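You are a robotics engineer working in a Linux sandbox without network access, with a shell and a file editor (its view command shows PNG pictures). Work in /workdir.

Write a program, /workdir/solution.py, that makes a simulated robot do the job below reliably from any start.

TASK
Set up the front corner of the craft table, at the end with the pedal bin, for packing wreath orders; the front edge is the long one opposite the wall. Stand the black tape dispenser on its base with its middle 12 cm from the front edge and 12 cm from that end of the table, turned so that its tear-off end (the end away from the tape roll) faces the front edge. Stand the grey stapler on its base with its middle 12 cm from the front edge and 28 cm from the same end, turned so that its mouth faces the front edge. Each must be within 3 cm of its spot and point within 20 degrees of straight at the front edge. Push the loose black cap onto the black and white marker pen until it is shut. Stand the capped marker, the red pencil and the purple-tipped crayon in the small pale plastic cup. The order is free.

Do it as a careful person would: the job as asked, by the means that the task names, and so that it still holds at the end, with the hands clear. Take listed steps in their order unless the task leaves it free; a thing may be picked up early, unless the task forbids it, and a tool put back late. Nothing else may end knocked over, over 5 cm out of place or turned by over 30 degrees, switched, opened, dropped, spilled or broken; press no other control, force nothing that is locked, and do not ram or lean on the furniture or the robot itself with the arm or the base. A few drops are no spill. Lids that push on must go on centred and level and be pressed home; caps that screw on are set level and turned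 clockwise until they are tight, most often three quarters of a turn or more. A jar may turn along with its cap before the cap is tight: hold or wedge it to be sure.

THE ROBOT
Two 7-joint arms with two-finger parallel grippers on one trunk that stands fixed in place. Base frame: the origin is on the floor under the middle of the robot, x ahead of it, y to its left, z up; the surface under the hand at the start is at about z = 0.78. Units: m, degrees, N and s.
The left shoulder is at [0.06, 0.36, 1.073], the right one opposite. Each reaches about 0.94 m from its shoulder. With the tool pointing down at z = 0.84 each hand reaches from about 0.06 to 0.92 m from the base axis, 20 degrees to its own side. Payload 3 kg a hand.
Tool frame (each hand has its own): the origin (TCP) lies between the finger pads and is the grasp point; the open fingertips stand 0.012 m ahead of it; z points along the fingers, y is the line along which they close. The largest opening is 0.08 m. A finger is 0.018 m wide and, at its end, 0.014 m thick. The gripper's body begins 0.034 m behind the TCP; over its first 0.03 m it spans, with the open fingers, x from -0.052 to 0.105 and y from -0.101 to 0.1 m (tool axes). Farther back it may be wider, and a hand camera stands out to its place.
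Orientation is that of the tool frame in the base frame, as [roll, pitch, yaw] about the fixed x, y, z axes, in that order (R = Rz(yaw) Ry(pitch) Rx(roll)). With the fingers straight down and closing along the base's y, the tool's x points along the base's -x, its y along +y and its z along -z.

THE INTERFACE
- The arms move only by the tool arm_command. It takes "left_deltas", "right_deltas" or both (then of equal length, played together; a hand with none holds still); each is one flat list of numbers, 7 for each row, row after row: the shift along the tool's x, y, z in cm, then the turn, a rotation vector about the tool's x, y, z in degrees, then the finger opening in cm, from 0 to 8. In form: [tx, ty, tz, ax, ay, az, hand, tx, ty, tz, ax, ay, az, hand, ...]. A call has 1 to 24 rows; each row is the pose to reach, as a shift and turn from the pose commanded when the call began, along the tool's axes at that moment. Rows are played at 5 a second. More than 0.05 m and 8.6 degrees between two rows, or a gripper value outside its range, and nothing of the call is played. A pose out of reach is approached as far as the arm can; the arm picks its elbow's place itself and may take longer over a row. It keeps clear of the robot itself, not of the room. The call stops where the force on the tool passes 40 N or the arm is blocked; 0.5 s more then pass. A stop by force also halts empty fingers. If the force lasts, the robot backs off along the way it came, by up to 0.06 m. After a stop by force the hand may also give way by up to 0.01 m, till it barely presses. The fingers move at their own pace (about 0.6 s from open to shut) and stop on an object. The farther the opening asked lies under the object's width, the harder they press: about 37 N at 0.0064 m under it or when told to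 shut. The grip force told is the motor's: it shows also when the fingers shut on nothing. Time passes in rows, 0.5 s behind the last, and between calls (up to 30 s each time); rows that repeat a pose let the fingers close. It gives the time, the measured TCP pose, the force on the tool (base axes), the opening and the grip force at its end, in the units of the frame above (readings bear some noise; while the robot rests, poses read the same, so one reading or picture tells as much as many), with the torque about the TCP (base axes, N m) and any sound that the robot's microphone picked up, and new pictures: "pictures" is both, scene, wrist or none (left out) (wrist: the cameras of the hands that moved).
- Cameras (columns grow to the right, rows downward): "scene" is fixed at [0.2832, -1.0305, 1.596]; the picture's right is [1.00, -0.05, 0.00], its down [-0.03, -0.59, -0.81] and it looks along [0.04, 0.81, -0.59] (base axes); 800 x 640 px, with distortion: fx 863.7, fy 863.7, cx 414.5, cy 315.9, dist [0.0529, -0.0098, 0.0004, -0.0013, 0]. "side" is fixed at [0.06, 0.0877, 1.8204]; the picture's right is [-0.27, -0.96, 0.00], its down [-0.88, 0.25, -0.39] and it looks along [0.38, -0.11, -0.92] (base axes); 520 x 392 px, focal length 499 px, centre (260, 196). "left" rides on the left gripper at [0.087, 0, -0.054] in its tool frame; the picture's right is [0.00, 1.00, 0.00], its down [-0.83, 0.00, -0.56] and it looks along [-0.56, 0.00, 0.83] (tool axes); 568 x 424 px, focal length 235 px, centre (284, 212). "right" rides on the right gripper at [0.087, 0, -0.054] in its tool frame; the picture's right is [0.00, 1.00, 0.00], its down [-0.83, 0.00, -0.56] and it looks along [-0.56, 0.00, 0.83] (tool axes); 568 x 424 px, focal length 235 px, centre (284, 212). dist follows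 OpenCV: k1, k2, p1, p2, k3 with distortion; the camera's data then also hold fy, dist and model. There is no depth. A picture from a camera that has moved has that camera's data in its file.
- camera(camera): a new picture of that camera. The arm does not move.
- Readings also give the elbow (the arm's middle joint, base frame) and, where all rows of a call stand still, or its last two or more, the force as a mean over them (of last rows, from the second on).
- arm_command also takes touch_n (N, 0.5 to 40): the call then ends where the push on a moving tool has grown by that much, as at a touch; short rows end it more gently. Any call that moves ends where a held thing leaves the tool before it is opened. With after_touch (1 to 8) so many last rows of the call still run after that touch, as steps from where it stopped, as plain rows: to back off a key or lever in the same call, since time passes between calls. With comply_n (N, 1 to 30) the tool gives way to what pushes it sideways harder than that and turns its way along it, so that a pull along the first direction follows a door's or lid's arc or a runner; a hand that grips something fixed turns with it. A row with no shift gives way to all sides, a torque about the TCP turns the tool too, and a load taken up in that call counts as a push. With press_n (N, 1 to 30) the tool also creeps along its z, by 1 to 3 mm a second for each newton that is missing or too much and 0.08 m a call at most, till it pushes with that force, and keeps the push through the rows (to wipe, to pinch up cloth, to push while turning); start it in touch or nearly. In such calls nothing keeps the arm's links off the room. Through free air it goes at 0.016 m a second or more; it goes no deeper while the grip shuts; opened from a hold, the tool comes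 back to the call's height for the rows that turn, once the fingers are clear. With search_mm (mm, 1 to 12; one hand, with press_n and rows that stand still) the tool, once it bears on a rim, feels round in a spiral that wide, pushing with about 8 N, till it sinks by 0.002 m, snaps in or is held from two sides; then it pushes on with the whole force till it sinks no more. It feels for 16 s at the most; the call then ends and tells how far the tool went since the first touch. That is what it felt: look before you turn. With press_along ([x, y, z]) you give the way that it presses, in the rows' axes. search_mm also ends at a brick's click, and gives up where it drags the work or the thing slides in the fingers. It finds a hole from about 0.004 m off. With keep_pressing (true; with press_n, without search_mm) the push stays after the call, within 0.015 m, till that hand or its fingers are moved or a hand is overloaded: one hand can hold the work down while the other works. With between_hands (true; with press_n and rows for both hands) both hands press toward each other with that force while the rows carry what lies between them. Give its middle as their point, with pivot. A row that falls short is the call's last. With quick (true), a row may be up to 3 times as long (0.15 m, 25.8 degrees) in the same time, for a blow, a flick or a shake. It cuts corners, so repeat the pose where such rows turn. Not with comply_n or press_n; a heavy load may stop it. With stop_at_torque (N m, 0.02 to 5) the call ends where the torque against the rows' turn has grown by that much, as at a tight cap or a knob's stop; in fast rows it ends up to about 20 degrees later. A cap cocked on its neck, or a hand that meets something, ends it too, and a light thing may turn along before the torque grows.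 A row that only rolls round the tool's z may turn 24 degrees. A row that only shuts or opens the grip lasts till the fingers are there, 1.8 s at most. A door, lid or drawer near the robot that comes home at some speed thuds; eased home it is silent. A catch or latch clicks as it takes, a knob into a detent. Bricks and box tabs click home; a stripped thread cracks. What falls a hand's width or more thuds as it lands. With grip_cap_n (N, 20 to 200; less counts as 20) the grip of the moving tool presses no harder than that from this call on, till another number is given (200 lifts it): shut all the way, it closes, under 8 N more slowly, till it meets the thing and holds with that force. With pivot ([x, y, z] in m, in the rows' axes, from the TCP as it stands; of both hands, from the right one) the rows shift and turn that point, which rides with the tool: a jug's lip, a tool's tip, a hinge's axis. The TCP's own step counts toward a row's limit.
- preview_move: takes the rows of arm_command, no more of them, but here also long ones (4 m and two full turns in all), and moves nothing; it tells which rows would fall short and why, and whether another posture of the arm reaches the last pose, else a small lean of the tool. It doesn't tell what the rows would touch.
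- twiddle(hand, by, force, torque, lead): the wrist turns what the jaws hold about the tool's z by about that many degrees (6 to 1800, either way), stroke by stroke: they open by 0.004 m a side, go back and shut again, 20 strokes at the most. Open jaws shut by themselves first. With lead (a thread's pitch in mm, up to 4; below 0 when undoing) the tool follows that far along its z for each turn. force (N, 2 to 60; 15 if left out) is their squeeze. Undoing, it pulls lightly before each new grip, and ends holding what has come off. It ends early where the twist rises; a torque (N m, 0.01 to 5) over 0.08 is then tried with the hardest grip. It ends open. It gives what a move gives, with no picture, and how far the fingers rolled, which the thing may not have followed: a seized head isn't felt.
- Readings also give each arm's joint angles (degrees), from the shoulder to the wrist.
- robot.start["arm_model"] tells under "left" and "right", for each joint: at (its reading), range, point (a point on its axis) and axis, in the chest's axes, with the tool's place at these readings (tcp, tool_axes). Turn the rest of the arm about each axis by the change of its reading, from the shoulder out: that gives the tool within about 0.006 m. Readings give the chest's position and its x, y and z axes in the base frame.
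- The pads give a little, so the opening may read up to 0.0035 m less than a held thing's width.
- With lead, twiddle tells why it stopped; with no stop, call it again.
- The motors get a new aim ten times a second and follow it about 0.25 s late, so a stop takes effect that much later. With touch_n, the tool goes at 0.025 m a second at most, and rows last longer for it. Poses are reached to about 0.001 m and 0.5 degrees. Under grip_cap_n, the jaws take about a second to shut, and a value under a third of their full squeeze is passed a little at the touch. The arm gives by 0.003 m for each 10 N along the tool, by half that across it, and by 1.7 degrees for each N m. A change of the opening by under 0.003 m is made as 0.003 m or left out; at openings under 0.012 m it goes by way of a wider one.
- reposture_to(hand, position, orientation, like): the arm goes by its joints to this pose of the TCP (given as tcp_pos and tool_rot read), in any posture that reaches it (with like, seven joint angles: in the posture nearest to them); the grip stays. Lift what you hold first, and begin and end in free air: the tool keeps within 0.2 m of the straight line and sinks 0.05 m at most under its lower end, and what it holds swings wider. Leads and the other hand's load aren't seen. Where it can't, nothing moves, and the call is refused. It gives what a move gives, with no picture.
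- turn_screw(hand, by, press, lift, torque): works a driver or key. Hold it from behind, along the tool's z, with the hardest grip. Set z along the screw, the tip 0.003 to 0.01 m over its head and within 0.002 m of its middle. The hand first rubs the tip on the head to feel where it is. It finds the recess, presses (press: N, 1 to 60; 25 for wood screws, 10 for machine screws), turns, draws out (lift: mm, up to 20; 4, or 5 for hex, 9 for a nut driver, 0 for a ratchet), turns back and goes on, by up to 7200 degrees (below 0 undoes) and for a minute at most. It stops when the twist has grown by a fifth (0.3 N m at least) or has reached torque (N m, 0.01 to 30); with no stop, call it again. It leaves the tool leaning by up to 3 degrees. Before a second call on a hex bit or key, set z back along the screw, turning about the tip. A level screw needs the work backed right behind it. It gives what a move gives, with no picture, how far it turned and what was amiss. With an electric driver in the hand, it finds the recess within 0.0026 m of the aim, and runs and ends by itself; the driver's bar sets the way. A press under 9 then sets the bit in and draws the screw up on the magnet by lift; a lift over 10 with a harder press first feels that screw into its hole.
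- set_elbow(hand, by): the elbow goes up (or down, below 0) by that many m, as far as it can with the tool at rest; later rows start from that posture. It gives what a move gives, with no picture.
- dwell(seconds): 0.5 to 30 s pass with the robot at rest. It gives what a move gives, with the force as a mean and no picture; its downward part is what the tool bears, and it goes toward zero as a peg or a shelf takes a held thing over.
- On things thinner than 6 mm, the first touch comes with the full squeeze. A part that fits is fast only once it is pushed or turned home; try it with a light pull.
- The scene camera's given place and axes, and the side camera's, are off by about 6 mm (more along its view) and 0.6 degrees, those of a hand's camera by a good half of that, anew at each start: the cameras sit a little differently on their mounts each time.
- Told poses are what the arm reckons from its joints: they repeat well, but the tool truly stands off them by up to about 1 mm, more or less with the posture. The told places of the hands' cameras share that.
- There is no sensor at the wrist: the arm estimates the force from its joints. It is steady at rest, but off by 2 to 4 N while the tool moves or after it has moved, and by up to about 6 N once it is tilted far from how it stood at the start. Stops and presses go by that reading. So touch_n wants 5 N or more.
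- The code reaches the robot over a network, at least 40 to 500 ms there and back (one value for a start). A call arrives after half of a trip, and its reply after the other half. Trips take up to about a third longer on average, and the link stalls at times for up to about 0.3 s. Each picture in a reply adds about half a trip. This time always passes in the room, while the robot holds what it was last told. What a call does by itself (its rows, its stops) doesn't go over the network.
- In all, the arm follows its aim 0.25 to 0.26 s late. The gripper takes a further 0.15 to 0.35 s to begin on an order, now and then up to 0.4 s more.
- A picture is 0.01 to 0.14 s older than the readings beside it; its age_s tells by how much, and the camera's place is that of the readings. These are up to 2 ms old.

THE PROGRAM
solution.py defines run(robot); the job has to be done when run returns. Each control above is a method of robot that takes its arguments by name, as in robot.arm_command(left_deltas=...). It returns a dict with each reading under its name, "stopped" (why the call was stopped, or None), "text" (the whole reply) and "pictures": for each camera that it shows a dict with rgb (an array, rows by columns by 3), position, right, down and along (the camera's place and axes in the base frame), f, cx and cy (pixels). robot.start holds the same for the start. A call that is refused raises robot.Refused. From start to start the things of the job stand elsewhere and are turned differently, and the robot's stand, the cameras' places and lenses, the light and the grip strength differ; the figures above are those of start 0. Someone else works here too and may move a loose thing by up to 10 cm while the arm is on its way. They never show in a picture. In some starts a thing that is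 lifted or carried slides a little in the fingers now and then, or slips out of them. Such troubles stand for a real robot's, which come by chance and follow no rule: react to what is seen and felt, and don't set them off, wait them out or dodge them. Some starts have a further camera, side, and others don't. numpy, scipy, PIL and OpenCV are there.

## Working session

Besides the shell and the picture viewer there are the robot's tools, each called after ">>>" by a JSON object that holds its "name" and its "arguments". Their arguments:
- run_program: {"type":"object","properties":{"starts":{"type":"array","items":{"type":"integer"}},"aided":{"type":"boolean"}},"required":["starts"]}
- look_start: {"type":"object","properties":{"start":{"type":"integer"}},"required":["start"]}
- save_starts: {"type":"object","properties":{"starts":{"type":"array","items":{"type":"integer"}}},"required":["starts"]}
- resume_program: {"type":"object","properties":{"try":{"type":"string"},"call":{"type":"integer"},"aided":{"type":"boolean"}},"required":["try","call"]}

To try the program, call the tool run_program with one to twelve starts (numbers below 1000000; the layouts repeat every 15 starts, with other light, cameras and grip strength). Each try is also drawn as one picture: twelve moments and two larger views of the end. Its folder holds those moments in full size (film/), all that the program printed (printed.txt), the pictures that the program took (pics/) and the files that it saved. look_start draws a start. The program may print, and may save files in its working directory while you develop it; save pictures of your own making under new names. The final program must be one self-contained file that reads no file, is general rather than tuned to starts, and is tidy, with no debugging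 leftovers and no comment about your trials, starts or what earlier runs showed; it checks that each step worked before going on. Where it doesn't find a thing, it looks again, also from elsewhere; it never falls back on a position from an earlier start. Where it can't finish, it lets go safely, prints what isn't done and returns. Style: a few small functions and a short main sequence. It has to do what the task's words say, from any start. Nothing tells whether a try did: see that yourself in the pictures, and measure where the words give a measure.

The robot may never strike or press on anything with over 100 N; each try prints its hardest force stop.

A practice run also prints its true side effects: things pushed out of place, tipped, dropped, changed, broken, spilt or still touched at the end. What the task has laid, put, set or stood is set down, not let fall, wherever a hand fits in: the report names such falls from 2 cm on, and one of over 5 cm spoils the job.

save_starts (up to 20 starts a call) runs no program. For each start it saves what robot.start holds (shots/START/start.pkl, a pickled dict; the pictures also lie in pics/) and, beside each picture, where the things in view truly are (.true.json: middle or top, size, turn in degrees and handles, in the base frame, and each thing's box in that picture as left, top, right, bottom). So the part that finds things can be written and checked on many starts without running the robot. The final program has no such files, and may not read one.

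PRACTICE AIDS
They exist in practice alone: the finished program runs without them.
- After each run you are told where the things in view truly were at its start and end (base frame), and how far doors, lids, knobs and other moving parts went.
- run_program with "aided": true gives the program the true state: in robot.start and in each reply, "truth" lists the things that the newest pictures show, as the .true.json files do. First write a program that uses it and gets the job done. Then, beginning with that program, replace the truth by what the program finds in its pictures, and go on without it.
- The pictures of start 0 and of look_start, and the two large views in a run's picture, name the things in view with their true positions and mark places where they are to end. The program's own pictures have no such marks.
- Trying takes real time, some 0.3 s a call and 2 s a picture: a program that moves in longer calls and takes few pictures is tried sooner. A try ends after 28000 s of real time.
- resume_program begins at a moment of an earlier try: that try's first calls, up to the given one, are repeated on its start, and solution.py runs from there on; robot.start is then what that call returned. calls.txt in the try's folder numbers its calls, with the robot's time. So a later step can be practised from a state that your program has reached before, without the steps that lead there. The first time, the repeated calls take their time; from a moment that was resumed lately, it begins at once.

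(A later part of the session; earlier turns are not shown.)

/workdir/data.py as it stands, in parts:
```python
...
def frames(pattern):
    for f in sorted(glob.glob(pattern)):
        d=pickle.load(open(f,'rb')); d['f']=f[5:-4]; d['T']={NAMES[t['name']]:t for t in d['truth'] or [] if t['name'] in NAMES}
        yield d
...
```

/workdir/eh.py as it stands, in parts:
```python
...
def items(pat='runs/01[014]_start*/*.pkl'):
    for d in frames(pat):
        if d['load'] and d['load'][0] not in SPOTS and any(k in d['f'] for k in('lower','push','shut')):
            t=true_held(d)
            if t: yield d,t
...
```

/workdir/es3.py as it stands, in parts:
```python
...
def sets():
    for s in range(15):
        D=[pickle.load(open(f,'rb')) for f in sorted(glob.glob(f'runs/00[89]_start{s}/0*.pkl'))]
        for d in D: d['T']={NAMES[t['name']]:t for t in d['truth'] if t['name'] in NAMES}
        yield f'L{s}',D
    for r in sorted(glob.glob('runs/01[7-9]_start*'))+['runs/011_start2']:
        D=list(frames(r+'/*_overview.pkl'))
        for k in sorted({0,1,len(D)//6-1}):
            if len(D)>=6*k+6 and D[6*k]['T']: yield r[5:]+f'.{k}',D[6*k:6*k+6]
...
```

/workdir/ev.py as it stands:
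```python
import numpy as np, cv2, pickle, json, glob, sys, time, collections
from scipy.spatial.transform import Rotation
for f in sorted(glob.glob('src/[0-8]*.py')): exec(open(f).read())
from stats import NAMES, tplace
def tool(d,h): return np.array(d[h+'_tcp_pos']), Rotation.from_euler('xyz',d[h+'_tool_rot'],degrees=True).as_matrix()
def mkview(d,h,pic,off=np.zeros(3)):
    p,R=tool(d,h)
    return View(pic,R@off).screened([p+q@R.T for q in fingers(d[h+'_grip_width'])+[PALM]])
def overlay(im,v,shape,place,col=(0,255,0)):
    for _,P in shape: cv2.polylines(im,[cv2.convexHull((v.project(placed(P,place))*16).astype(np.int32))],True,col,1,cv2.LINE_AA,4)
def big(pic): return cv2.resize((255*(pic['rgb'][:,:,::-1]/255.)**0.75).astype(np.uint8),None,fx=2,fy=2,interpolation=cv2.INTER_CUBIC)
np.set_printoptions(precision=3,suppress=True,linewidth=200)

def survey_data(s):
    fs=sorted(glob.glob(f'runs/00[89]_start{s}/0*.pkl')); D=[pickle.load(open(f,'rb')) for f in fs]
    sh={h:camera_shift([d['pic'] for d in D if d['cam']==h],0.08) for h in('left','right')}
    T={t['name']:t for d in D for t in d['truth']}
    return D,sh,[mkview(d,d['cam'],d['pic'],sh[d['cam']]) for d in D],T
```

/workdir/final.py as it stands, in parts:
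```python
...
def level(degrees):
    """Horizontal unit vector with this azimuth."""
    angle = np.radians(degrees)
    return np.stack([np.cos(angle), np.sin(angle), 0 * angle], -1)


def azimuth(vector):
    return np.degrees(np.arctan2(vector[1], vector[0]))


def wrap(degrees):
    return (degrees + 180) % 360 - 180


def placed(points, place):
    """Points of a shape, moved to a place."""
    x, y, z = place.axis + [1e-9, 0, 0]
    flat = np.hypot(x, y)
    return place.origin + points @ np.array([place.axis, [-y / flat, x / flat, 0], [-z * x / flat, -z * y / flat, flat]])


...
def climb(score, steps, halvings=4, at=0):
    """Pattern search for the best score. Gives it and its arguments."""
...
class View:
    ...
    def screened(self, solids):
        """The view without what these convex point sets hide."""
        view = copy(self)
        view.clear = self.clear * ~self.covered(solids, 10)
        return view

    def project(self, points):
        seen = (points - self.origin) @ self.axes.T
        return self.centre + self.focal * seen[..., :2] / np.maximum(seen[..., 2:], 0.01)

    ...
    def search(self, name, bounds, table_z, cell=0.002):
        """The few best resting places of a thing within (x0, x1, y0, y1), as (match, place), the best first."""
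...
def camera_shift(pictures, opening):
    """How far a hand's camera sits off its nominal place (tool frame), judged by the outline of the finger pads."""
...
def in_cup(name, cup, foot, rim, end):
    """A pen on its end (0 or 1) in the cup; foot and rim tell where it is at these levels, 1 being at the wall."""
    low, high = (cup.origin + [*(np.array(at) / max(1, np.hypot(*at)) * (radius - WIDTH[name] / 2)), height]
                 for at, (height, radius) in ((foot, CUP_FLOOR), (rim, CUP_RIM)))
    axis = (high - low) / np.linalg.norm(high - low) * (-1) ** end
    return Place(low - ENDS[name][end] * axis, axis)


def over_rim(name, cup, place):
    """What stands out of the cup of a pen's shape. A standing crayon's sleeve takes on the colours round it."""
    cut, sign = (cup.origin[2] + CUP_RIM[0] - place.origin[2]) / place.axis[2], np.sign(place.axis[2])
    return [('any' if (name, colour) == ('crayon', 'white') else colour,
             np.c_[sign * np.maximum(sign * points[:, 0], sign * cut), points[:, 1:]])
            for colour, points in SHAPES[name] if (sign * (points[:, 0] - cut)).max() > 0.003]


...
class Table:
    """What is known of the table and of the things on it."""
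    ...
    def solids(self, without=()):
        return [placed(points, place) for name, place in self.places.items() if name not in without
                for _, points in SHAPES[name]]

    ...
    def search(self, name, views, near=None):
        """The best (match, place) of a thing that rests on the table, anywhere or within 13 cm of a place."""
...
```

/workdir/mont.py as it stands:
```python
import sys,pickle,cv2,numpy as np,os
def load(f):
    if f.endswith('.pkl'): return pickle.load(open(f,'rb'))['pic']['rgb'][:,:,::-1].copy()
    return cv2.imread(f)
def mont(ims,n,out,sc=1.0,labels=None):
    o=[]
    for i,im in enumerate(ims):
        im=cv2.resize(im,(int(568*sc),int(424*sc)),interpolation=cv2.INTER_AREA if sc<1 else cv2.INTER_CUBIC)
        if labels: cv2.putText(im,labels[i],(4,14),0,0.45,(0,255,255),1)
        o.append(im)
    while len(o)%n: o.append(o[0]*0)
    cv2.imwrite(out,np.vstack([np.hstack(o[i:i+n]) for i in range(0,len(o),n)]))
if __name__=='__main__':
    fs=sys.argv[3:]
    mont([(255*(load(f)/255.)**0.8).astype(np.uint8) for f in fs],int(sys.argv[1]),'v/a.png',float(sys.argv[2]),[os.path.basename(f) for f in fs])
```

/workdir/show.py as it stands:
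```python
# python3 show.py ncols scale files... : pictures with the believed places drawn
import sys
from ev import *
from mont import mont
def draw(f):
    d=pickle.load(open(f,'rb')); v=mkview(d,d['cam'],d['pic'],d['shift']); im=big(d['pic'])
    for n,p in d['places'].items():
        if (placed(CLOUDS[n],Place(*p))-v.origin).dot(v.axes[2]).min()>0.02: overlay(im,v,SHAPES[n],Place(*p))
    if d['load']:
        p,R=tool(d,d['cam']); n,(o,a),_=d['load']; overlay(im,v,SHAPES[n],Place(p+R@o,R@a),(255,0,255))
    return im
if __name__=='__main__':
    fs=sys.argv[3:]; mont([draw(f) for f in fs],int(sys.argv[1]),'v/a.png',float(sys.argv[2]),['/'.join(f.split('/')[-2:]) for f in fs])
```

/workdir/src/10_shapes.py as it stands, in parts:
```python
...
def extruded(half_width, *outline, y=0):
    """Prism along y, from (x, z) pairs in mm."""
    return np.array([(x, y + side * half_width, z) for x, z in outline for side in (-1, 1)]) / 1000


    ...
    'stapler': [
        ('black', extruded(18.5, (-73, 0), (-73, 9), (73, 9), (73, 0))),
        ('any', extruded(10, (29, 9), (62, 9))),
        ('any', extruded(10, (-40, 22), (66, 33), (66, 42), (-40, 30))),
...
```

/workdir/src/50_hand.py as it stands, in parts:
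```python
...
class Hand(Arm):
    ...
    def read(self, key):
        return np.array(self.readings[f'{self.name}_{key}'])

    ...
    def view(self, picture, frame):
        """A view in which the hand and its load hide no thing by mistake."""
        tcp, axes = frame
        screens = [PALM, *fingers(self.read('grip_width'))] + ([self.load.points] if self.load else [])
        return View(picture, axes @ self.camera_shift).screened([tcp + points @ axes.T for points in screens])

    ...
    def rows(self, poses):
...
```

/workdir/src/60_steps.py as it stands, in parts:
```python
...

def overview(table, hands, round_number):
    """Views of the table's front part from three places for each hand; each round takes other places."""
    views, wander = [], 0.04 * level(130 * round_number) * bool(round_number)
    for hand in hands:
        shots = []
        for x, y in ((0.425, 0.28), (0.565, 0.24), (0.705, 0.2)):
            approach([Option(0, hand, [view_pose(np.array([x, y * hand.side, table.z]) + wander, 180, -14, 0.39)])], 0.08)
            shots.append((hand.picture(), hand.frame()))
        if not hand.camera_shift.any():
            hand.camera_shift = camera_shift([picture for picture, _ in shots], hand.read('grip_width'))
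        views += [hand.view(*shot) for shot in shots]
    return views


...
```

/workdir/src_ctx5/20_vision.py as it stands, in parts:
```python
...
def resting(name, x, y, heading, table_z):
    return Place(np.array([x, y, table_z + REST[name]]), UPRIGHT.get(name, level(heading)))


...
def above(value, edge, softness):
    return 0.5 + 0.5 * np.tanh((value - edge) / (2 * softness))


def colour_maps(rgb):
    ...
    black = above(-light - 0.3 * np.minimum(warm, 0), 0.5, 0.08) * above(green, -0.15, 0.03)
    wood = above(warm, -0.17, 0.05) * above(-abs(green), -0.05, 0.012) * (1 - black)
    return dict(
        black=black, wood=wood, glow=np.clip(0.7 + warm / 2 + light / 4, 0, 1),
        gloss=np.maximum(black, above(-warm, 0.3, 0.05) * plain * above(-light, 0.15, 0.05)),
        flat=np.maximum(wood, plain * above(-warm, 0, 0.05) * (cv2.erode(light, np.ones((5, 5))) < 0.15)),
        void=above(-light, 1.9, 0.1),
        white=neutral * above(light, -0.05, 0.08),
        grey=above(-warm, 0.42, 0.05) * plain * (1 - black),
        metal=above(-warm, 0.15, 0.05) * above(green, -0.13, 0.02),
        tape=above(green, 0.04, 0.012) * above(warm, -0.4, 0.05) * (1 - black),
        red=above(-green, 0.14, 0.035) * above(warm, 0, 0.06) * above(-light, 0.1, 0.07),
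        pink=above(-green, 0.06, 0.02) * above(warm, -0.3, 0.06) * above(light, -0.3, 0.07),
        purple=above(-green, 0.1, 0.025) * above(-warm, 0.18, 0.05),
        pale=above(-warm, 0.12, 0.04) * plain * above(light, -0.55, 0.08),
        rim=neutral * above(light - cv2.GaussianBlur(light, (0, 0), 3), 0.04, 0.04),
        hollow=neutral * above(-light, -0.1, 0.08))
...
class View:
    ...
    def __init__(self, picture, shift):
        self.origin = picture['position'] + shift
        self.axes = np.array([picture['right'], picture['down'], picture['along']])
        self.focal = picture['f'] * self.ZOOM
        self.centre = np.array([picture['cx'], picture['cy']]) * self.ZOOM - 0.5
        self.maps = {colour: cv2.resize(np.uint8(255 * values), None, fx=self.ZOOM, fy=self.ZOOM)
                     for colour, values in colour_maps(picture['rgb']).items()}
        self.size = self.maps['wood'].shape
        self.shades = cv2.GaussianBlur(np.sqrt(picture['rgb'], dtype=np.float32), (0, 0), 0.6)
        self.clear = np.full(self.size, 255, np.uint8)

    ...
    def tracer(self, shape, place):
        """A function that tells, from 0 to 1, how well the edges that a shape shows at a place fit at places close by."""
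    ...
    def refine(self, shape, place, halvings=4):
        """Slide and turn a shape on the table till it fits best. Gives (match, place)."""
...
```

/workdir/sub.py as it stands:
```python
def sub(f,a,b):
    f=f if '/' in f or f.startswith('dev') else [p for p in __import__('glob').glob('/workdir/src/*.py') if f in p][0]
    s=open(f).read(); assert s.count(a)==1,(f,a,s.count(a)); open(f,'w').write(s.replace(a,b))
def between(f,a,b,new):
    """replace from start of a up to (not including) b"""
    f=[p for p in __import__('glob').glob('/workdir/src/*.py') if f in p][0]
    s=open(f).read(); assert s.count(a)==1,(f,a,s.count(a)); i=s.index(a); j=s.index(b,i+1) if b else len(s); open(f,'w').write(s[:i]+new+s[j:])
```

View /workdir/v/a.png

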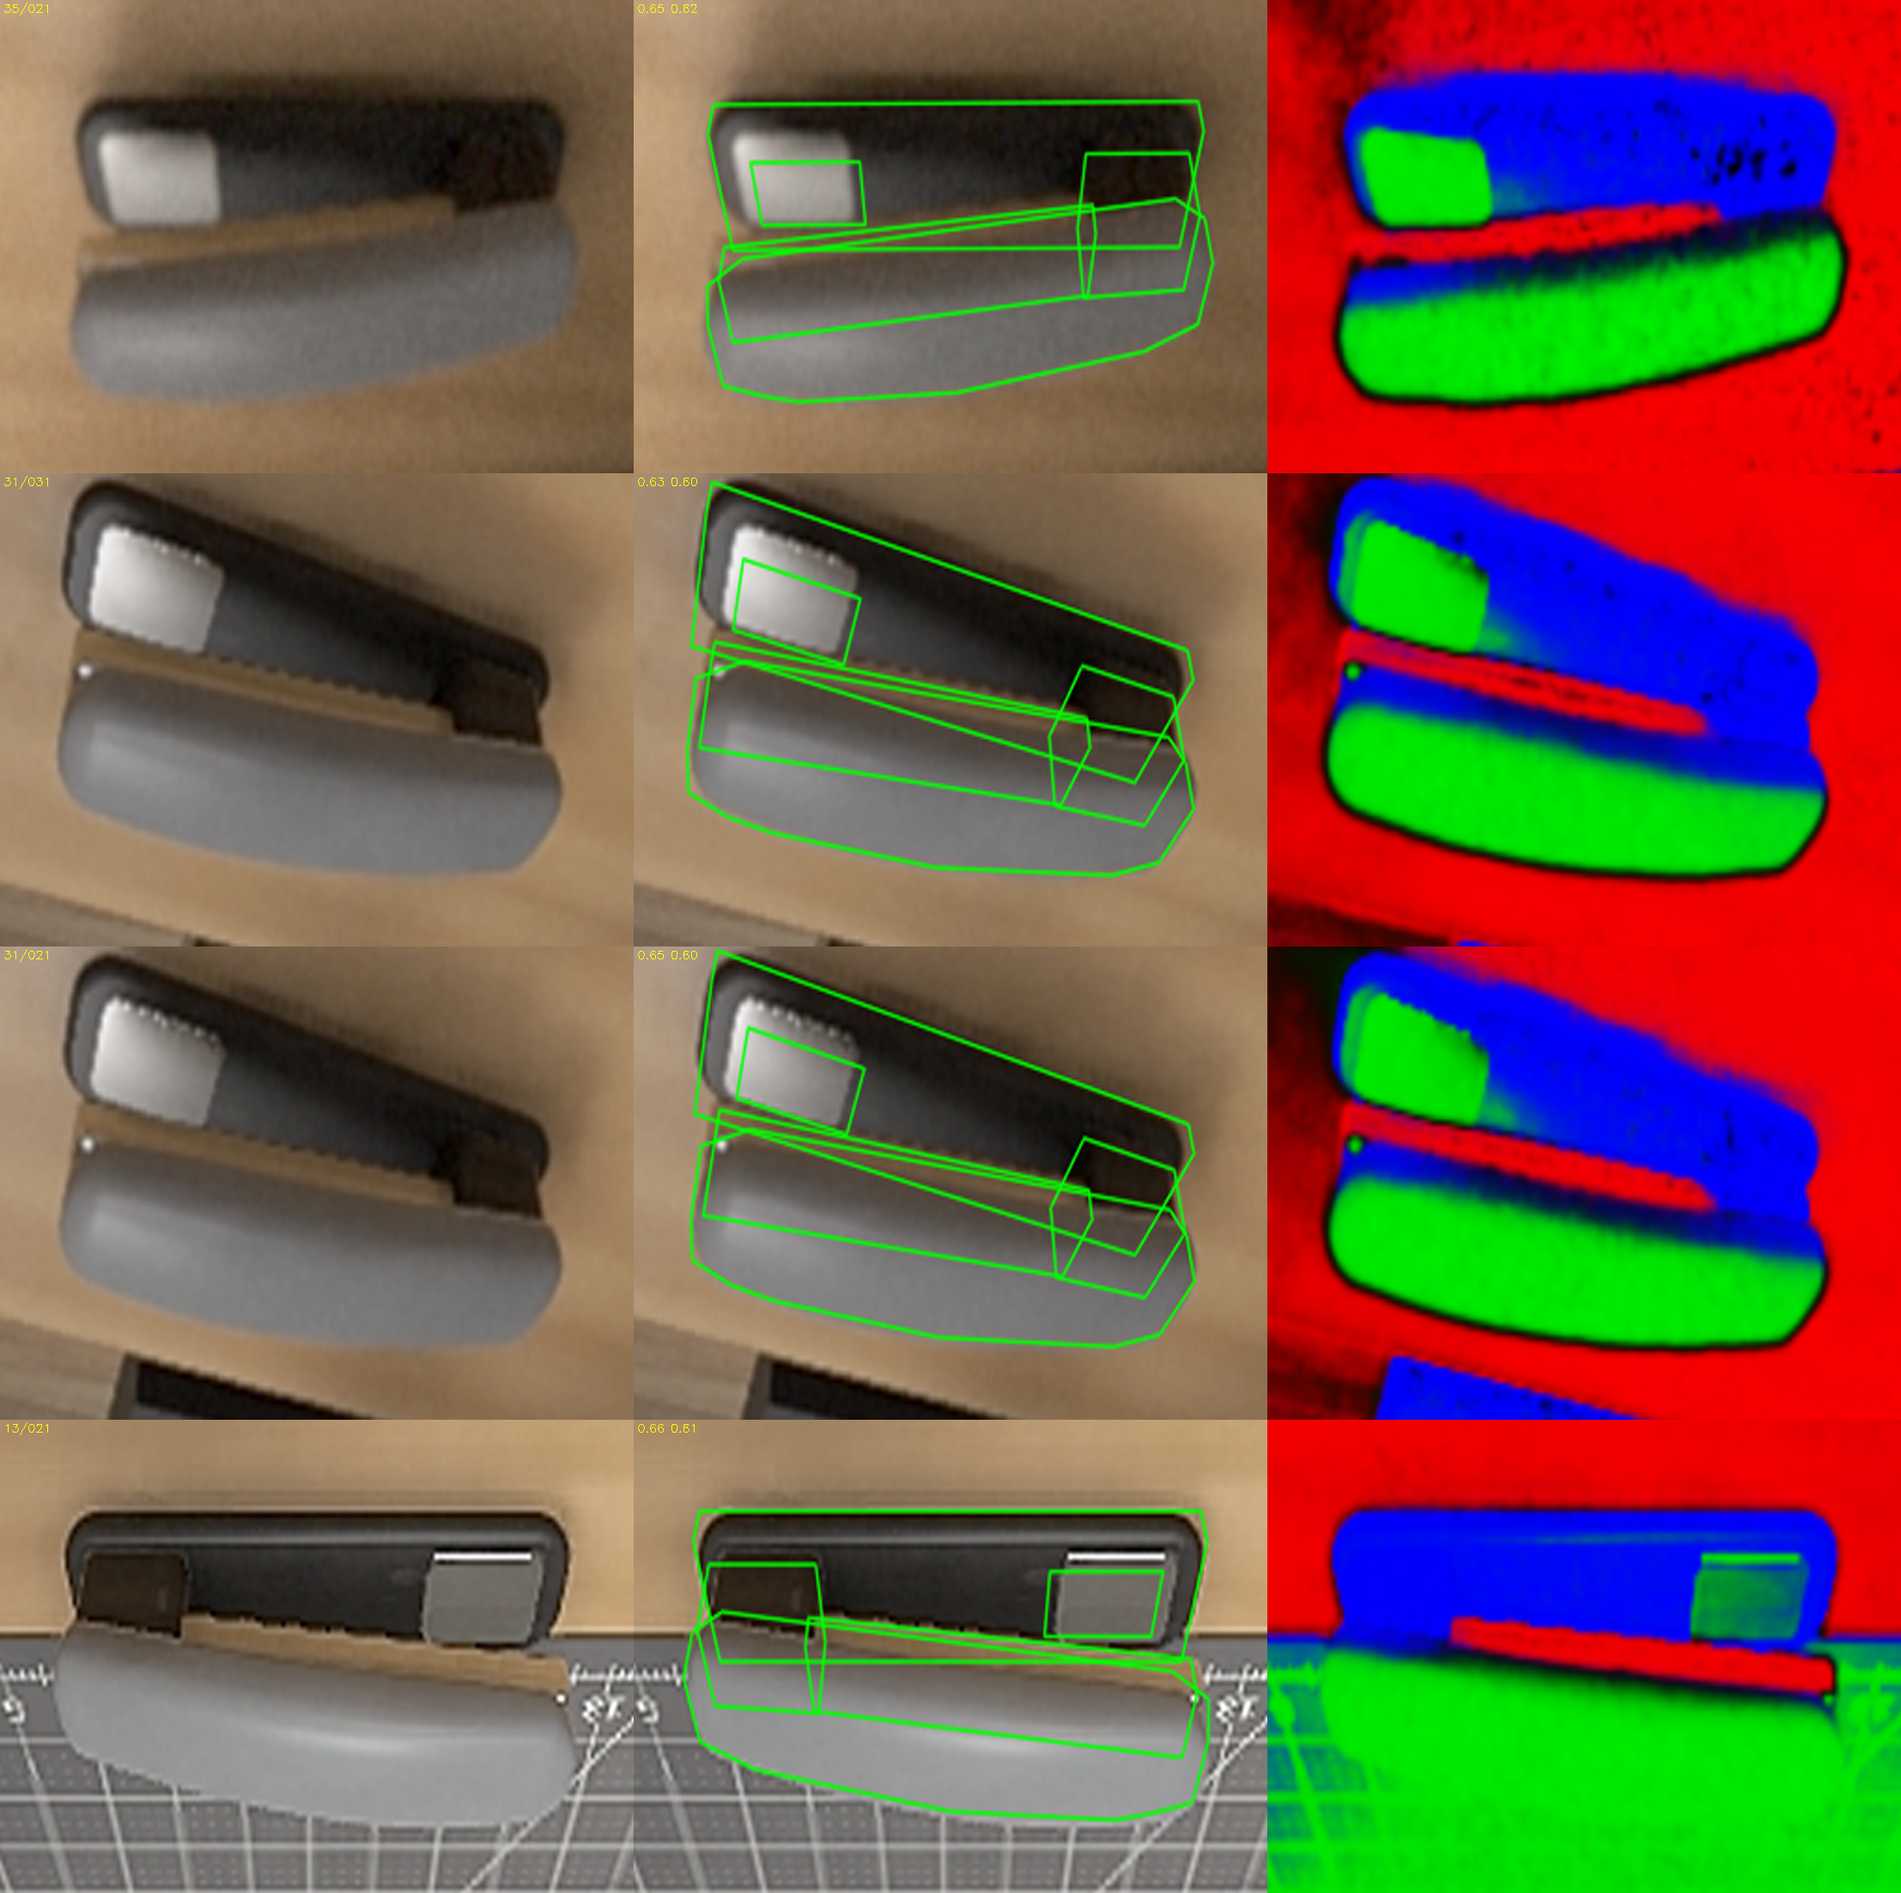

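```bash
cd /workdir; cat > est.py <<'E'
from data import *
import ev
src=open('src/20_vision.py').read(); G="grey=above(-warm, 0.42, 0.05) * plain * (1 - black),"
def var(g): return src.replace(G,g)
dark=var("grey=above(-warm, 0.35, 0.05) * plain * above(light, -1.2, 0.1), steel=above(light, -0.9, 0.1),")
S0=list(SHAPES['stapler'])
def shp(c,rail='any'): return [('black', extruded(18.5, (-72, 0), (-72, 9), (72, 9), (72, 0))),(c, extruded(11, (29, 10), (63, 10))),(rail,S0[2][1])]+S0[3:]
V={'dark any':(dark,shp('any')),'dark grey':(dark,shp('grey')),'dark steel':(dark,shp('steel')),'dark metal':(dark,shp('metal'))}
V=dict(list(V.items())[int(sys.argv[1])::2])
D=[]
for d in frames('runs/0[12][079]_start*/*.pkl'):
    if d['f'][:3] not in('017','019','020') or 'overview' in d['f'] or 'stapler' not in d['T'] or 'stapler' not in d['places'] or d['load']: continue
    t=d['T']['stapler']; pl=resting('stapler',*t['centre'][:2],t['yaw']+180,.78); p,R=tool(d,d['cam'])
    seen=(pl.origin+.03*UP-d['pic']['position']); c=seen@d['pic']['along']/np.linalg.norm(seen)
    if ('side' in d['f'] and c>.99) or np.linalg.norm((p-pl.origin)[:2])<.03 or d['f'].startswith('020_start44/033'): D.append((d,pl))
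for k,(s,S) in V.items():
    exec(s,ev.__dict__); rows=[]
    for d,pl in D:
        v=mkview(d,d['cam'],d['pic'],d['shift']); m,at=v.refine(S,pl); mf,af=v.refine(S,Place(pl.origin,-pl.axis))
        bad=max([q for q,a in [v.refine(S,Place(pl.origin+w*.06*pl.axis,u*pl.axis),2) for w in(-1,1) for u in(-1,1)] if np.linalg.norm(a.origin-pl.origin)>.015]+[0])
        tr=v.tracer(S,at)(at,3)-v.tracer(S,af)(af,3)
        rows.append((m,np.linalg.norm(at.origin-pl.origin)*1e3,m-mf if 'side' in d['f'] else 9,m-bad,tr if 'side' in d['f'] else 9,d['f']))
    r=np.array([x[:5] for x in rows]); print(k,'match',np.sort(r[:,0])[:4].round(2),r[:,0].mean().round(2),'err',np.sort(r[:,1])[-3:].round(1),r[:,1].mean().round(1),'flip',np.sort(r[:,2])[:4].round(2),'slide',np.sort(r[:,3])[:4].round(2),'tr',np.sort(r[:,4])[:4].round(2),[x[5][4:15] for x in sorted(rows)[:2]],[x[5][4:15] for x in sorted(rows,key=lambda x:x[2])[:2]],flush=True)
E
export OMP_NUM_THREADS=1; time (python3 est.py 0 & python3 est.py 1; wait)
```

```text
dark grey match [0.63 0.64 0.64 0.64] 0.73 err [6.  6.3 6.8] 2.4 flip [0.09 0.09 0.09 0.09] slide [0.06 0.06 0.06 0.06] tr [0.01 0.05 0.08 0.09] ['start14/031', 'start44/031'] ['start34/024', 'start36/024']
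dark any match [0.62 0.63 0.64 0.64] 0.72 err [7.  7.  7.8] 2.4 flip [0.01 0.02 0.03 0.03] slide [0.02 0.02 0.03 0.04] tr [0.08 0.09 0.09 0.09] ['start14/031', 'start44/031'] ['start35/021', 'start31/031']
dark metal match [0.62 0.62 0.63 0.63] 0.68 err [7.2 7.4 7.8] 2.6 flip [0.05 0.06 0.06 0.07] slide [0.01 0.01 0.02 0.03] tr [-0.07  0.04  0.07  0.08] ['start14/031', 'start30/039'] ['start31/031', 'start35/021']
dark steel match [0.5  0.5  0.51 0.52] 0.55 err [8.1 9.2 9.2] 2.6 flip [0.04 0.06 0.06 0.07] slide [0.01 0.01 0.02 0.02] tr [0.09 0.11 0.11 0.12] ['start39/022', 'start14/031'] ['start35/021', 'start31/031']
real	2m43.984s
user	4m20.775s
sys	0m1.010s
```

```bash
cd /workdir; python3 - <<'E'
from sub import *
sub('20',"grey=above(-warm, 0.42, 0.05) * plain * (1 - black),","grey=above(-warm, 0.35, 0.05) * plain * above(light, -1.2, 0.1),")
sub('10',"""        ('black', extruded(18.5, (-73, 0), (-73, 9), (73, 9), (73, 0))),
        ('any', extruded(10, (29, 9), (62, 9))),""","""        ('black', extruded(18.5, (-72, 0), (-72, 9), (72, 9), (72, 0))),
        ('grey', extruded(11, (29, 10), (63, 10))),""")
s=open('es3.py').read()
s=s.replace("glob.glob('runs/01[7-9]_start*'))+['runs/011_start2']","glob.glob('runs/01[7-9]_start*')+glob.glob('runs/020_start*'))").replace("for k in sorted({0,1,len(D)//6-1}):","for k in sorted({0,1}):").replace("    for s in range(15):","    for s in range(0):")
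open('es3.py','w').write(s)
E
export OMP_NUM_THREADS=1; time (timeout 570 python3 es3.py 0 > e0.txt & timeout 570 python3 es3.py 1 > e1.txt; wait); sort e0.txt e1.txt
```

```text
017_start13.0  disp 83/21 stap 75/58 cup 81/55 mark 80/50 penc 75/ 0 cray 77/46 cap 80/62 fall  0/54
017_start13.1  disp 77/30 stap 80/59 cup 67/53 capp  0/38 penc  0/28 cray  0/43
017_start14.0  disp 79/43 stap  0/58 cup 83/56 mark 77/50 penc 72/44 cray 81/44 cap 85/67 fall  0/69
017_start14.1  disp 80/41 stap 73/58 cup 77/57 capp  0/45 penc 73/50 cray 82/43
017_start2.0   disp 80/55 stap 73/58 cup 84/52 mark 74/49 penc 78/49 cray 78/42 cap 85/67 fall  0/70
017_start2.1   disp 80/38 stap 75/61 cup 71/53 capp  0/40 penc  0/38 cray  0/41
017_start7.0   disp 80/43 stap 82/58 cup 81/56 mark 76/50 penc 76/47 cray 73/43 cap 87/69 fall  0/72
017_start7.1   disp 82/31 stap 78/58 cup 70/53 capp  0/36 penc 77/49 cray 75/45
017_start9.0   disp 84/42 stap 69/64 cup 78/53 mark 77/51 penc 77/42 cray 76/46 cap 86/63 fall  0/73
017_start9.1   disp 82/48 stap 67/63 cup 79/54 mark 77/51 penc 77/27 cray 76/44 cap 87/41 fall  0/79
018_start2.0   disp 80/40 stap 78/61 cup 85/52 mark 80/49 penc 78/47 cray 78/45 cap  0/67! fall  0/86!
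018_start2.1   disp 80/30 stap 78/62 cup 85/54 mark 75/50 penc 78/48 cray 77/39 cap 68/66! fall  0/85!
019_start30.0  disp 86/40 stap 73/59 cup 80/55 mark 70/49 penc 79/25 cray 79/48 cap 87/69 fall  0/71
019_start30.1  disp 85/40 stap 76/60 cup 81/53 mark 58/45! penc 78/45 cray 80/45 cap 77/66! fall  0/86!
019_start31.1  disp 76/45 stap 85/58 cup 73/55 capp  0/39 penc 74/44 cray 79/44
real	9m30.022s
user	16m49.056s
sys	0m5.177s
```

```bash
cd /workdir; cat > es4.py <<'E'
# stapler discovery in overviews: python3 es4.py variant
from data import *
import ev
if sys.argv[1]=='old':
    for f in ('10_shapes','20_vision','40_table'): exec(open(f'src_ctx5/{f}.py').read(),ev.__dict__)
from ev import *
for r in sorted(glob.glob('runs/01[79]_start*')+glob.glob('runs/020_start*')):
    D=list(frames(r+'/00[1-6]_overview.pkl')); T={n:t for d in D for n,t in d['T'].items()}
    sh={h:camera_shift([d['pic'] for d in D if d['cam']==h],0.08) for h in('left','right')}
    V=[mkview(d,d['cam'],d['pic'],sh[d['cam']]) for d in D]
    t=Table(); c=[x for d in D for x in d['truth'] if 'corner' in x['name']][0]; c=c.get('top') or c['centre']; t.corner=Place(np.array([c[0]-.13,c[1]-.22,.78]),level(0))
    t.places['dispenser']=resting('dispenser',*T['dispenser']['centre'][:2],T['dispenser']['yaw']+180,.78)
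    V=[v.screened(t.solids()) for v in V]; tr=T['stapler']; m,p=t.search('stapler',V)
    t.places['x']=0; del t.places['x']
    V2=[v.screened([placed(q,resting('stapler',*tr['centre'][:2],tr['yaw']+180,.78)) for _,q in SHAPES['stapler']]) for v in V]; m2,p2=t.search('stapler',V2)
    print(r[5:].ljust(12),sys.argv[1],f"{m:.2f} err {np.linalg.norm((p.origin-tr['centre'])[:2])*1e3:.0f} dir {wrap(azimuth(p.axis)-tr['yaw']-180):.0f} false {m2:.2f}",p2.origin[:2],flush=True)
E
export OMP_NUM_THREADS=1; time (timeout 570 python3 es4.py old > e0.txt & timeout 570 python3 es4.py new > e1.txt; wait); paste e0.txt e1.txt | cut -c1-150
```

```text
017_start13  old 0.74 err 2 dir 0 false 0.48 [0.684 0.274]	017_start13  new 0.75 err 1 dir 0 false 0.58 [0.851 0.273]
017_start14  old 0.69 err 1 dir -1 false 0.51 [0.551 0.55 ]	017_start14  new 0.71 err 1 dir -1 false 0.58 [0.558 0.424]
017_start2   old 0.72 err 2 dir 0 false 0.50 [0.604 0.474]	017_start2   new 0.73 err 2 dir 0 false 0.58 [0.685 0.178]
017_start7   old 0.80 err 1 dir 0 false 0.51 [0.603 0.499]	017_start7   new 0.82 err 1 dir -1 false 0.58 [0.601 0.424]
017_start9   old 0.68 err 1 dir 0 false 0.51 [0.6   0.376]	017_start9   new 0.69 err 2 dir 0 false 0.64 [ 0.799 -0.498]
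019_start30  old 0.74 err 3 dir -0 false 0.50 [0.55  0.424]	019_start30  new 0.73 err 1 dir 0 false 0.59 [0.729 0.179]
019_start31  old 0.81 err 3 dir 0 false 0.52 [0.548 0.549]	019_start31  new 0.82 err 3 dir 0 false 0.58 [0.548 0.395]
019_start33  old 0.80 err 3 dir 1 false 0.50 [0.675 0.229]	019_start33  new 0.82 err 3 dir 1 false 0.56 [0.601 0.348]
019_start34  old 0.77 err 4 dir 0 false 0.54 [0.856 0.277]	019_start34  new 0.79 err 4 dir 0 false 0.58 [0.5   0.398]
019_start35  old 0.71 err 1 dir -1 false 0.49 [0.504 0.524]	019_start35  new 0.74 err 1 dir -0 false 0.56 [ 0.182 -0.066]
019_start36  old 0.69 err 2 dir 0 false 0.50 [0.551 0.427]	019_start36  new 0.73 err 2 dir 0 false 0.63 [0.604 0.134]
019_start37  old 0.80 err 3 dir 0 false 0.50 [0.598 0.505]	019_start37  new 0.80 err 5 dir 0 false 0.58 [0.6   0.426]
019_start38  old 0.80 err 3 dir 0 false 0.51 [0.559 0.428]	019_start38  new 0.81 err 3 dir 2 false 0.58 [0.851 0.275]
020_start30  old 0.74 err 4 dir -0 false 0.50 [0.55  0.424]	020_start30  new 0.74 err 1 dir 0 false 0.59 [0.728 0.179]
020_start32  old 0.73 err 3 dir 0 false 0.51 [0.603 0.471]	020_start32  new 0.75 err 3 dir 0 false 0.60 [0.601 0.325]
020_start39  old 0.66 err 0 dir 0 false 0.50 [0.601 0.376]	020_start39  new 0.69 err 0 dir 1 false 0.62 [ 0.806 -0.502]
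020_start40  old 0.71 err 2 dir 1 false 0.51 [0.597 0.376]	020_start40  new 0.72 err 2 dir 1 false 0.64 [ 0.801 -0.495]
020_start41  old 0.70 err 0 dir -1 false 0.51 [0.603 0.374]	020_start41  new 0.75 err 1 dir -1 false 0.59 [0.601 0.182]
020_start42  old 0.79 err 1 dir 0 false 0.48 [0.747 0.423]	020_start42  new 0.77 err 1 dir -1 false 0.57 [0.749 0.18 ]
020_start43  old 0.73 err 0 dir 0 false 0.51 [ 0.722 -0.048]	020_start43  new 0.74 err 1 dir -1 false 0.56 [0.854 0.273]
020_start44  old 0.69 err 2 dir -0 false 0.53 [0.552 0.55 ]	020_start44  new 0.70 err 2 dir 0 false 0.57 [0.551 0.55 ]
real	5m22.543s
user	8m27.178s
sys	0m3.269s
```

```bash
cd /workdir; python3 - <<'E'
from sub import *
sub('20',"grey=above(-warm, 0.35, 0.05) * plain * above(light, -1.2, 0.1),","grey=above(-warm, 0.42, 0.05) * plain * (1 - black / 2),")
s=open('est.py').read()
a=s.index("V={'dark any'"); b=s.index("D=[]")
s=s[:a]+"V={'g.5 anvil':(src,S0)}\n"+s[b:]
open('est.py','w').write(s)
E
export OMP_NUM_THREADS=1; time (python3 est.py 0 & timeout 570 python3 es4.py new > e1.txt; wait); paste e0.txt e1.txt | cut -c1-150
```

```text
g.5 anvil match [0.59 0.6  0.6  0.6 ] 0.69 err [7.  7.1 7.8] 2.3 flip [0.08 0.08 0.09 0.09] slide [-0.03 -0.02  0.04  0.08] tr [0.   0.07 0.07 0.07] ['start44/033', 'start39/021'] ['start34/024', 'start36/024']
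017_start13  old 0.74 err 2 dir 0 false 0.48 [0.684 0.274]	017_start13  new 0.74 err 1 dir 0 false 0.53 [0.704 0.274]
017_start14  old 0.69 err 1 dir -1 false 0.51 [0.551 0.55 ]	017_start14  new 0.70 err 1 dir 0 false 0.55 [0.551 0.549]
017_start2   old 0.72 err 2 dir 0 false 0.50 [0.604 0.474]	017_start2   new 0.70 err 2 dir 0 false 0.55 [0.602 0.451]
017_start7   old 0.80 err 1 dir 0 false 0.51 [0.603 0.499]	017_start7   new 0.79 err 1 dir -1 false 0.55 [0.603 0.473]
017_start9   old 0.68 err 1 dir 0 false 0.51 [0.6   0.376]	017_start9   new 0.67 err 2 dir 0 false 0.56 [0.603 0.378]
019_start30  old 0.74 err 3 dir -0 false 0.50 [0.55  0.424]	019_start30  new 0.70 err 1 dir 0 false 0.54 [0.55  0.404]
019_start31  old 0.81 err 3 dir 0 false 0.52 [0.548 0.549]	019_start31  new 0.79 err 3 dir 0 false 0.56 [0.547 0.57 ]
019_start33  old 0.80 err 3 dir 1 false 0.50 [0.675 0.229]	019_start33  new 0.81 err 3 dir 1 false 0.52 [0.674 0.228]
019_start34  old 0.77 err 4 dir 0 false 0.54 [0.856 0.277]	019_start34  new 0.78 err 4 dir 0 false 0.55 [0.501 0.504]
019_start35  old 0.71 err 1 dir -1 false 0.49 [0.504 0.524]	019_start35  new 0.71 err 1 dir -0 false 0.53 [0.503 0.475]
019_start36  old 0.69 err 2 dir 0 false 0.50 [0.551 0.427]	019_start36  new 0.71 err 2 dir 0 false 0.55 [0.552 0.551]
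019_start37  old 0.80 err 3 dir 0 false 0.50 [0.598 0.505]	019_start37  new 0.78 err 3 dir 0 false 0.55 [0.598 0.503]
019_start38  old 0.80 err 3 dir 0 false 0.51 [0.559 0.428]	019_start38  new 0.79 err 6 dir 0 false 0.54 [0.552 0.371]
020_start30  old 0.74 err 4 dir -0 false 0.50 [0.55  0.424]	020_start30  new 0.71 err 1 dir 0 false 0.54 [0.55  0.405]
020_start32  old 0.73 err 3 dir 0 false 0.51 [0.603 0.471]	020_start32  new 0.72 err 3 dir 0 false 0.55 [0.602 0.448]
020_start39  old 0.66 err 0 dir 0 false 0.50 [0.601 0.376]	020_start39  new 0.66 err 0 dir 1 false 0.54 [0.601 0.378]
020_start40  old 0.71 err 2 dir 1 false 0.51 [0.597 0.376]	020_start40  new 0.69 err 2 dir 1 false 0.56 [0.6   0.376]
020_start41  old 0.70 err 0 dir -1 false 0.51 [0.603 0.374]	020_start41  new 0.72 err 1 dir -1 false 0.55 [0.603 0.356]
020_start42  old 0.79 err 1 dir 0 false 0.48 [0.747 0.423]	020_start42  new 0.73 err 2 dir -1 false 0.52 [0.822 0.133]
020_start43  old 0.73 err 0 dir 0 false 0.51 [ 0.722 -0.048]	020_start43  new 0.73 err 1 dir 0 false 0.52 [0.701 0.274]
020_start44  old 0.69 err 2 dir -0 false 0.53 [0.552 0.55 ]	020_start44  new 0.69 err 2 dir 0 false 0.56 [0.551 0.549]
real	4m4.441s
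user	4m53.924s
sys	0m3.014s
```

```bash
cd /workdir; grep -h "Setback" runs/01[4-9]*/printed.txt runs/020*/printed.txt | sort | uniq -c | sort -rn; OMP_NUM_THREADS=1 python3 show.py 3 0.55 runs/020_start44/04[7-9]*.pkl runs/020_start44/050*.pkl runs/020_start44/05[7-9]*.pkl; ls runs/020_start44 | tail -20
```

```text
     14 Setback: no hand has room and reach for it
      6 Setback: the dispenser slipped out of the fingers
      5 Setback: the cap does not snap on
      4 Setback: the pencil is not to be seen in the cup
      4 Setback: it found no way there; nothing moved
      3 Setback: what is in the way cannot be moved
      3 Setback: the stapler slipped out of the fingers
      3 Setback: the fingers missed the cap
      3 Setback: the cup is not where it was
      3 Setback: the crayon slipped out of the fingers
      3 Setback: the crayon is not to be seen in the cup
      3 Setback: the cap slipped out of the fingers
      2 Setback: the left hand was stopped on its way
      2 Setback: the fingers missed the pencil
      2 Setback: the crayon is not to be seen
      1 Setback: the right hand was stopped on its way
      1 Setback: the pencil slipped out of the fingers
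      1 Setback: the pencil is not where it was
      1 Setback: the fingers missed the stapler
      1 Setback: the fallen cap slipped out of the fingers
      1 Setback: the fallen cap is not where it was
      1 Setback: the dispenser is not where it was
      1 Setback: the crayon does not reach the bottom of the cup
      1 Setback: the capped marker does not reach the bottom of the cup
      1 Setback: the cap is not where it was
      1 Setback: the cap is not to be seen
048_look_into_cup.pkl
049_look_into_cup.pkl
050_look_into_cup.pkl
051_overview.pkl
052_overview.pkl
053_overview.pkl
054_overview.pkl
055_overview.pkl
056_overview.pkl
057_look_into_cup.pkl
058_look_into_cup.pkl
059_look_into_cup.pkl
060_look_into_cup.pkl
calls.txt
film
film.png
log.txt
pics
printed.txt
solution.py
```

```bash
cd /workdir; cat > epc.py <<'E'
from data import *
from mont import mont
ims=[];L=[]
for f in sys.argv[1:]:
  for d in frames(f):
    v=mkview(d,d['cam'],d['pic'],d['shift']); c=v.project(np.array(d['T']['cup']['centre'])+.06*UP).astype(int); w=np.s_[max(0,c[1]-170):c[1]+170,c[0]-170:c[0]+170]
    ims+=[big(d['pic'])[w],np.dstack([v.maps['metal'],v.maps['pink'],v.maps['red']])[w]]; L+=[d['f'][4:15],'']
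mont(ims,4,'v/a.png',1.1,L)
E
OMP_NUM_THREADS=1 python3 epc.py runs/020_start44/04[7-9]*.pkl runs/020_start44/050*.pkl
```

```text
(no output)
```

View /workdir/v/a.png

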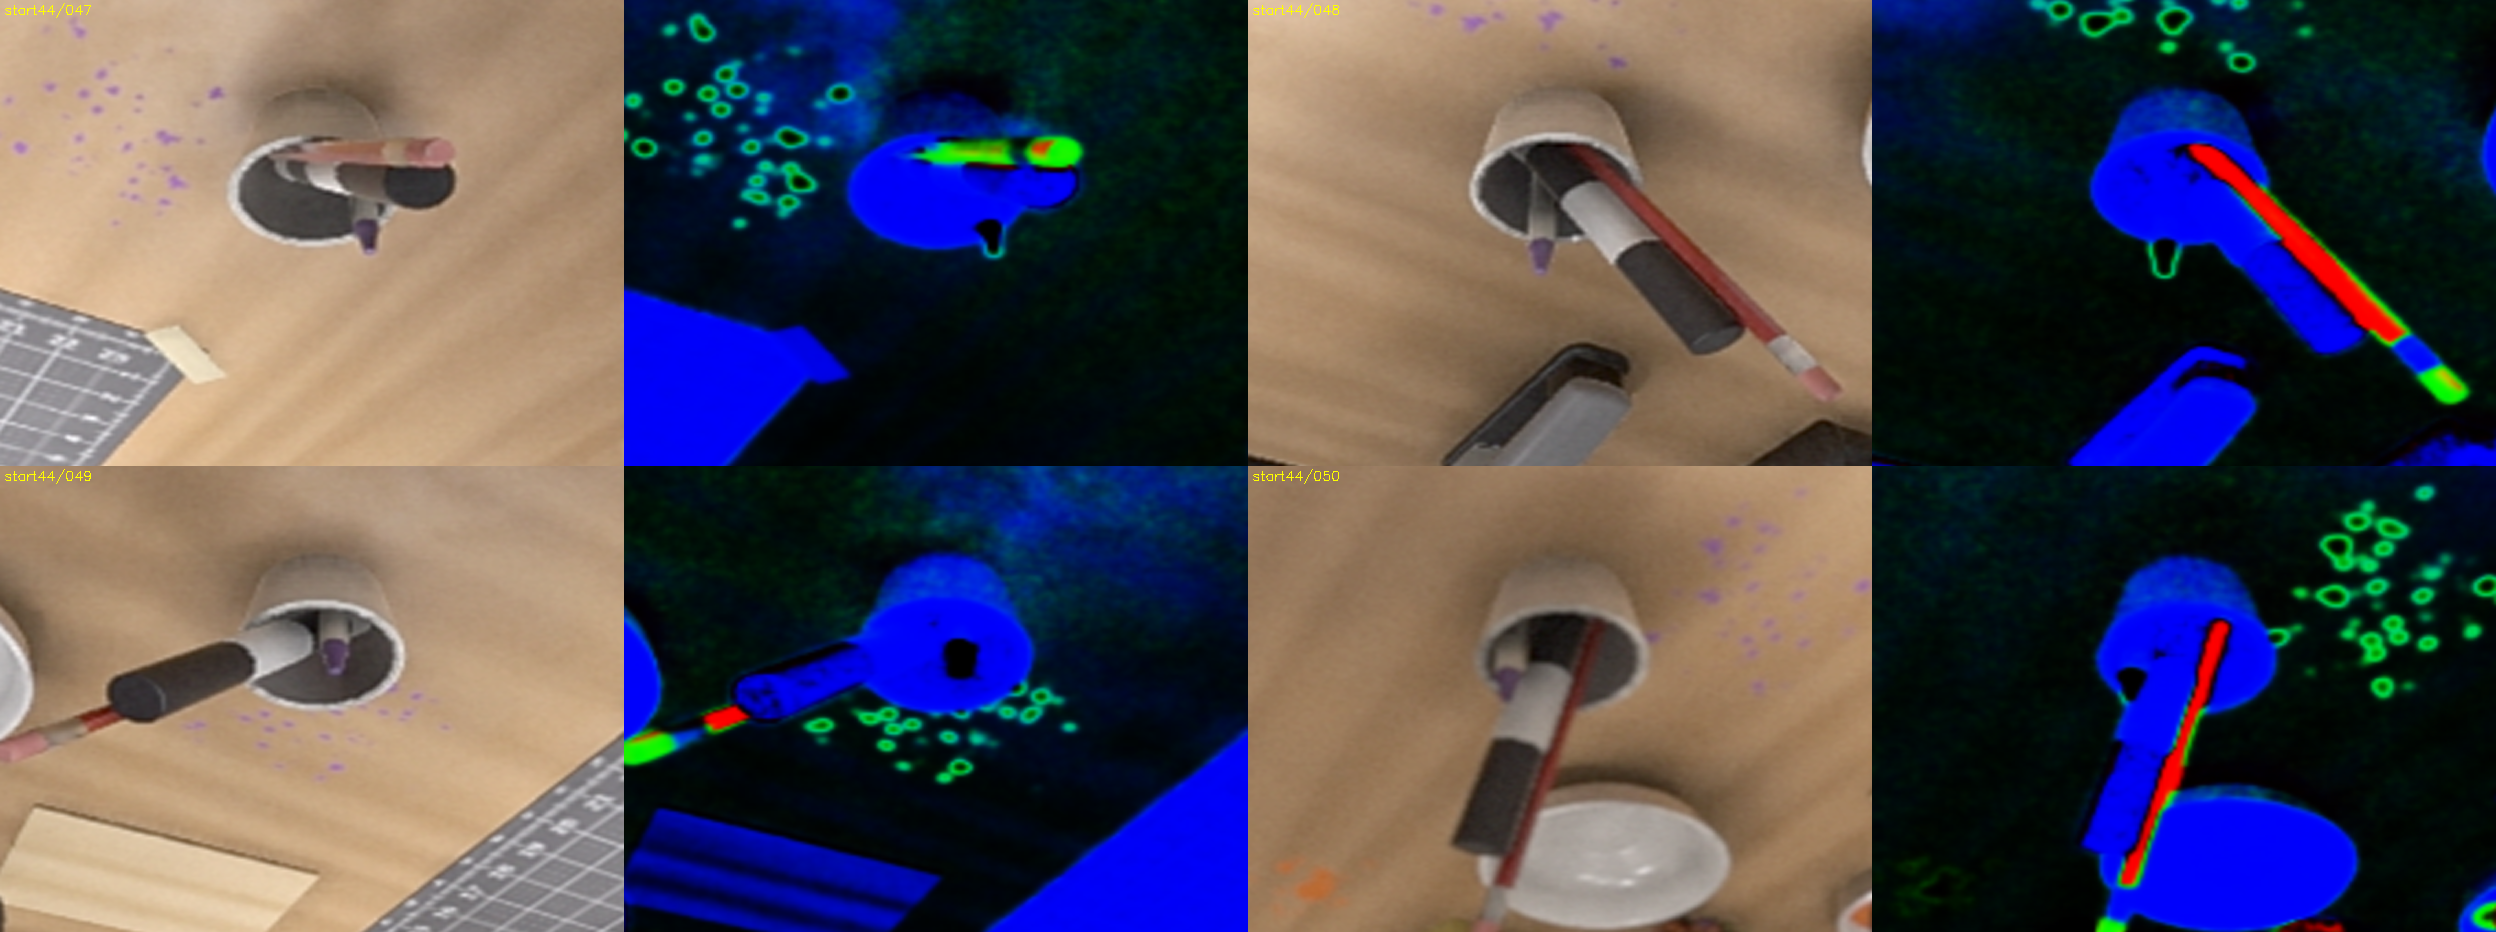

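```bash
cd /workdir; cat > ec3.py <<'E'
from data import *
groups=[]
for r in sorted(glob.glob('runs/01[79]_start*')+glob.glob('runs/020_start*')):
    D=list(frames(r+'/*_look_into_cup.pkl')); g=[]
    for d in D+[None]:
        if g and (d is None or int(d['f'].split('/')[1][:3])!=int(g[-1]['f'].split('/')[1][:3])+1):
            if len(g)>1: groups.append(g)
            g=[]
        if d: g.append(d)
def search(name,cup,views,top):
    def match(at, end):
        place = in_cup(name, cup, at[:2], at[2:], end)
        matches = sorted(view.match(over_rim(name, cup, place), place) for view in views)
        return (matches[-2] + np.mean(matches)) / 2
    guesses = [(np.r_[level(foot)[:2], size * level(rim)[:2]], end) for foot, rim, size, end in product(range(0, 360, 40), range(0, 360, 15), (0.4, 0.75, 1), (0, 1))]
    guesses.sort(key=lambda e:-match(*e))
    res=[climb(lambda at: match(at, end), [0.3, 0.3, 0.15, 0.15], 2, g)[0] for g,end in guesses[:top]]
    def fine(g,end):
        def m(at): return match(np.r_[at[:2],at[2:]+.6*(at[:2]-g[:2])],end)
        return climb(m,[.4,.4,.1,.1],2,g)[0]
    res2=[fine(*e) for e in guesses[:top]]
    return [res[0],max(res[:3]),max(res),res2[0],max(res2[:3]),max(res2)]
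n=0
for i,g in enumerate(groups):
    T=g[-1]['T']; inside='pencil' in T and T['pencil']['centre'][2]>.84
    if not inside and i%4: continue
    n+=1
    if n%2!=int(sys.argv[1]): continue
    V=[mkview(d,d['cam'],d['pic'],d['shift']) for d in g]
    for k in sorted({2,len(V)}):
        cup=max((v.refine(SHAPES['cup'],Place(*g[k-1]['places']['cup'])) for v in V[k-1:k]),key=first)[1]
        print(g[0]['f'][:15],k,'IN ' if inside else 'out',np.round(search('pencil',cup,V[:k],8),2),flush=True)
E
export OMP_NUM_THREADS=1; time (timeout 570 python3 ec3.py 0 > e0.txt & timeout 570 python3 ec3.py 1 > e1.txt; wait); sort -k3,3 -k4 e0.txt e1.txt | awk '{print}' | (head -22; echo ...; cat > /tmp/rest; grep out /tmp/rest | tail -5)
```

```text
020_start44/057 2 IN  [0.23 0.24 0.24 0.23 0.25 0.25]
020_start39/043 2 IN  [0.24 0.25 0.25 0.24 0.24 0.24]
020_start32/052 2 IN  [0.27 0.3  0.3  0.28 0.31 0.31]
020_start41/055 2 IN  [0.28 0.28 0.32 0.28 0.3  0.31]
020_start32/043 2 IN  [0.29 0.35 0.35 0.29 0.35 0.35]
017_start2/033_ 2 IN  [0.31 0.31 0.31 0.31 0.31 0.31]
017_start9/040_ 3 IN  [0.31 0.31 0.31 0.32 0.32 0.32]
019_start34/042 2 IN  [0.32 0.33 0.33 0.34 0.34 0.34]
020_start39/034 2 IN  [0.34 0.34 0.34 0.34 0.34 0.34]
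019_start33/041 2 IN  [0.34 0.34 0.34 0.35 0.35 0.35]
017_start9/049_ 2 IN  [0.34 0.35 0.35 0.34 0.34 0.35]
020_start44/047 2 IN  [0.34 0.35 0.37 0.34 0.37 0.37]
019_start38/042 2 IN  [0.35 0.35 0.35 0.34 0.34 0.34]
017_start9/058_ 2 IN  [0.35 0.35 0.35 0.35 0.35 0.35]
019_start38/033 2 IN  [0.35 0.35 0.35 0.35 0.35 0.35]
019_start34/033 2 IN  [0.35 0.35 0.36 0.36 0.37 0.38]
017_start9/040_ 2 IN  [0.36 0.36 0.36 0.37 0.37 0.37]
020_start43/033 2 IN  [0.36 0.41 0.41 0.38 0.41 0.41]
020_start41/065 2 IN  [0.37 0.37 0.37 0.37 0.37 0.37]
020_start44/057 4 IN  [0.39 0.41 0.43 0.41 0.42 0.43]
020_start44/047 4 IN  [0.39 0.41 0.44 0.41 0.44 0.44]
020_start43/043 2 IN  [0.4  0.4  0.42 0.4  0.4  0.42]
...
real	1m40.017s
user	3m12.731s
sys	0m0.680s
```

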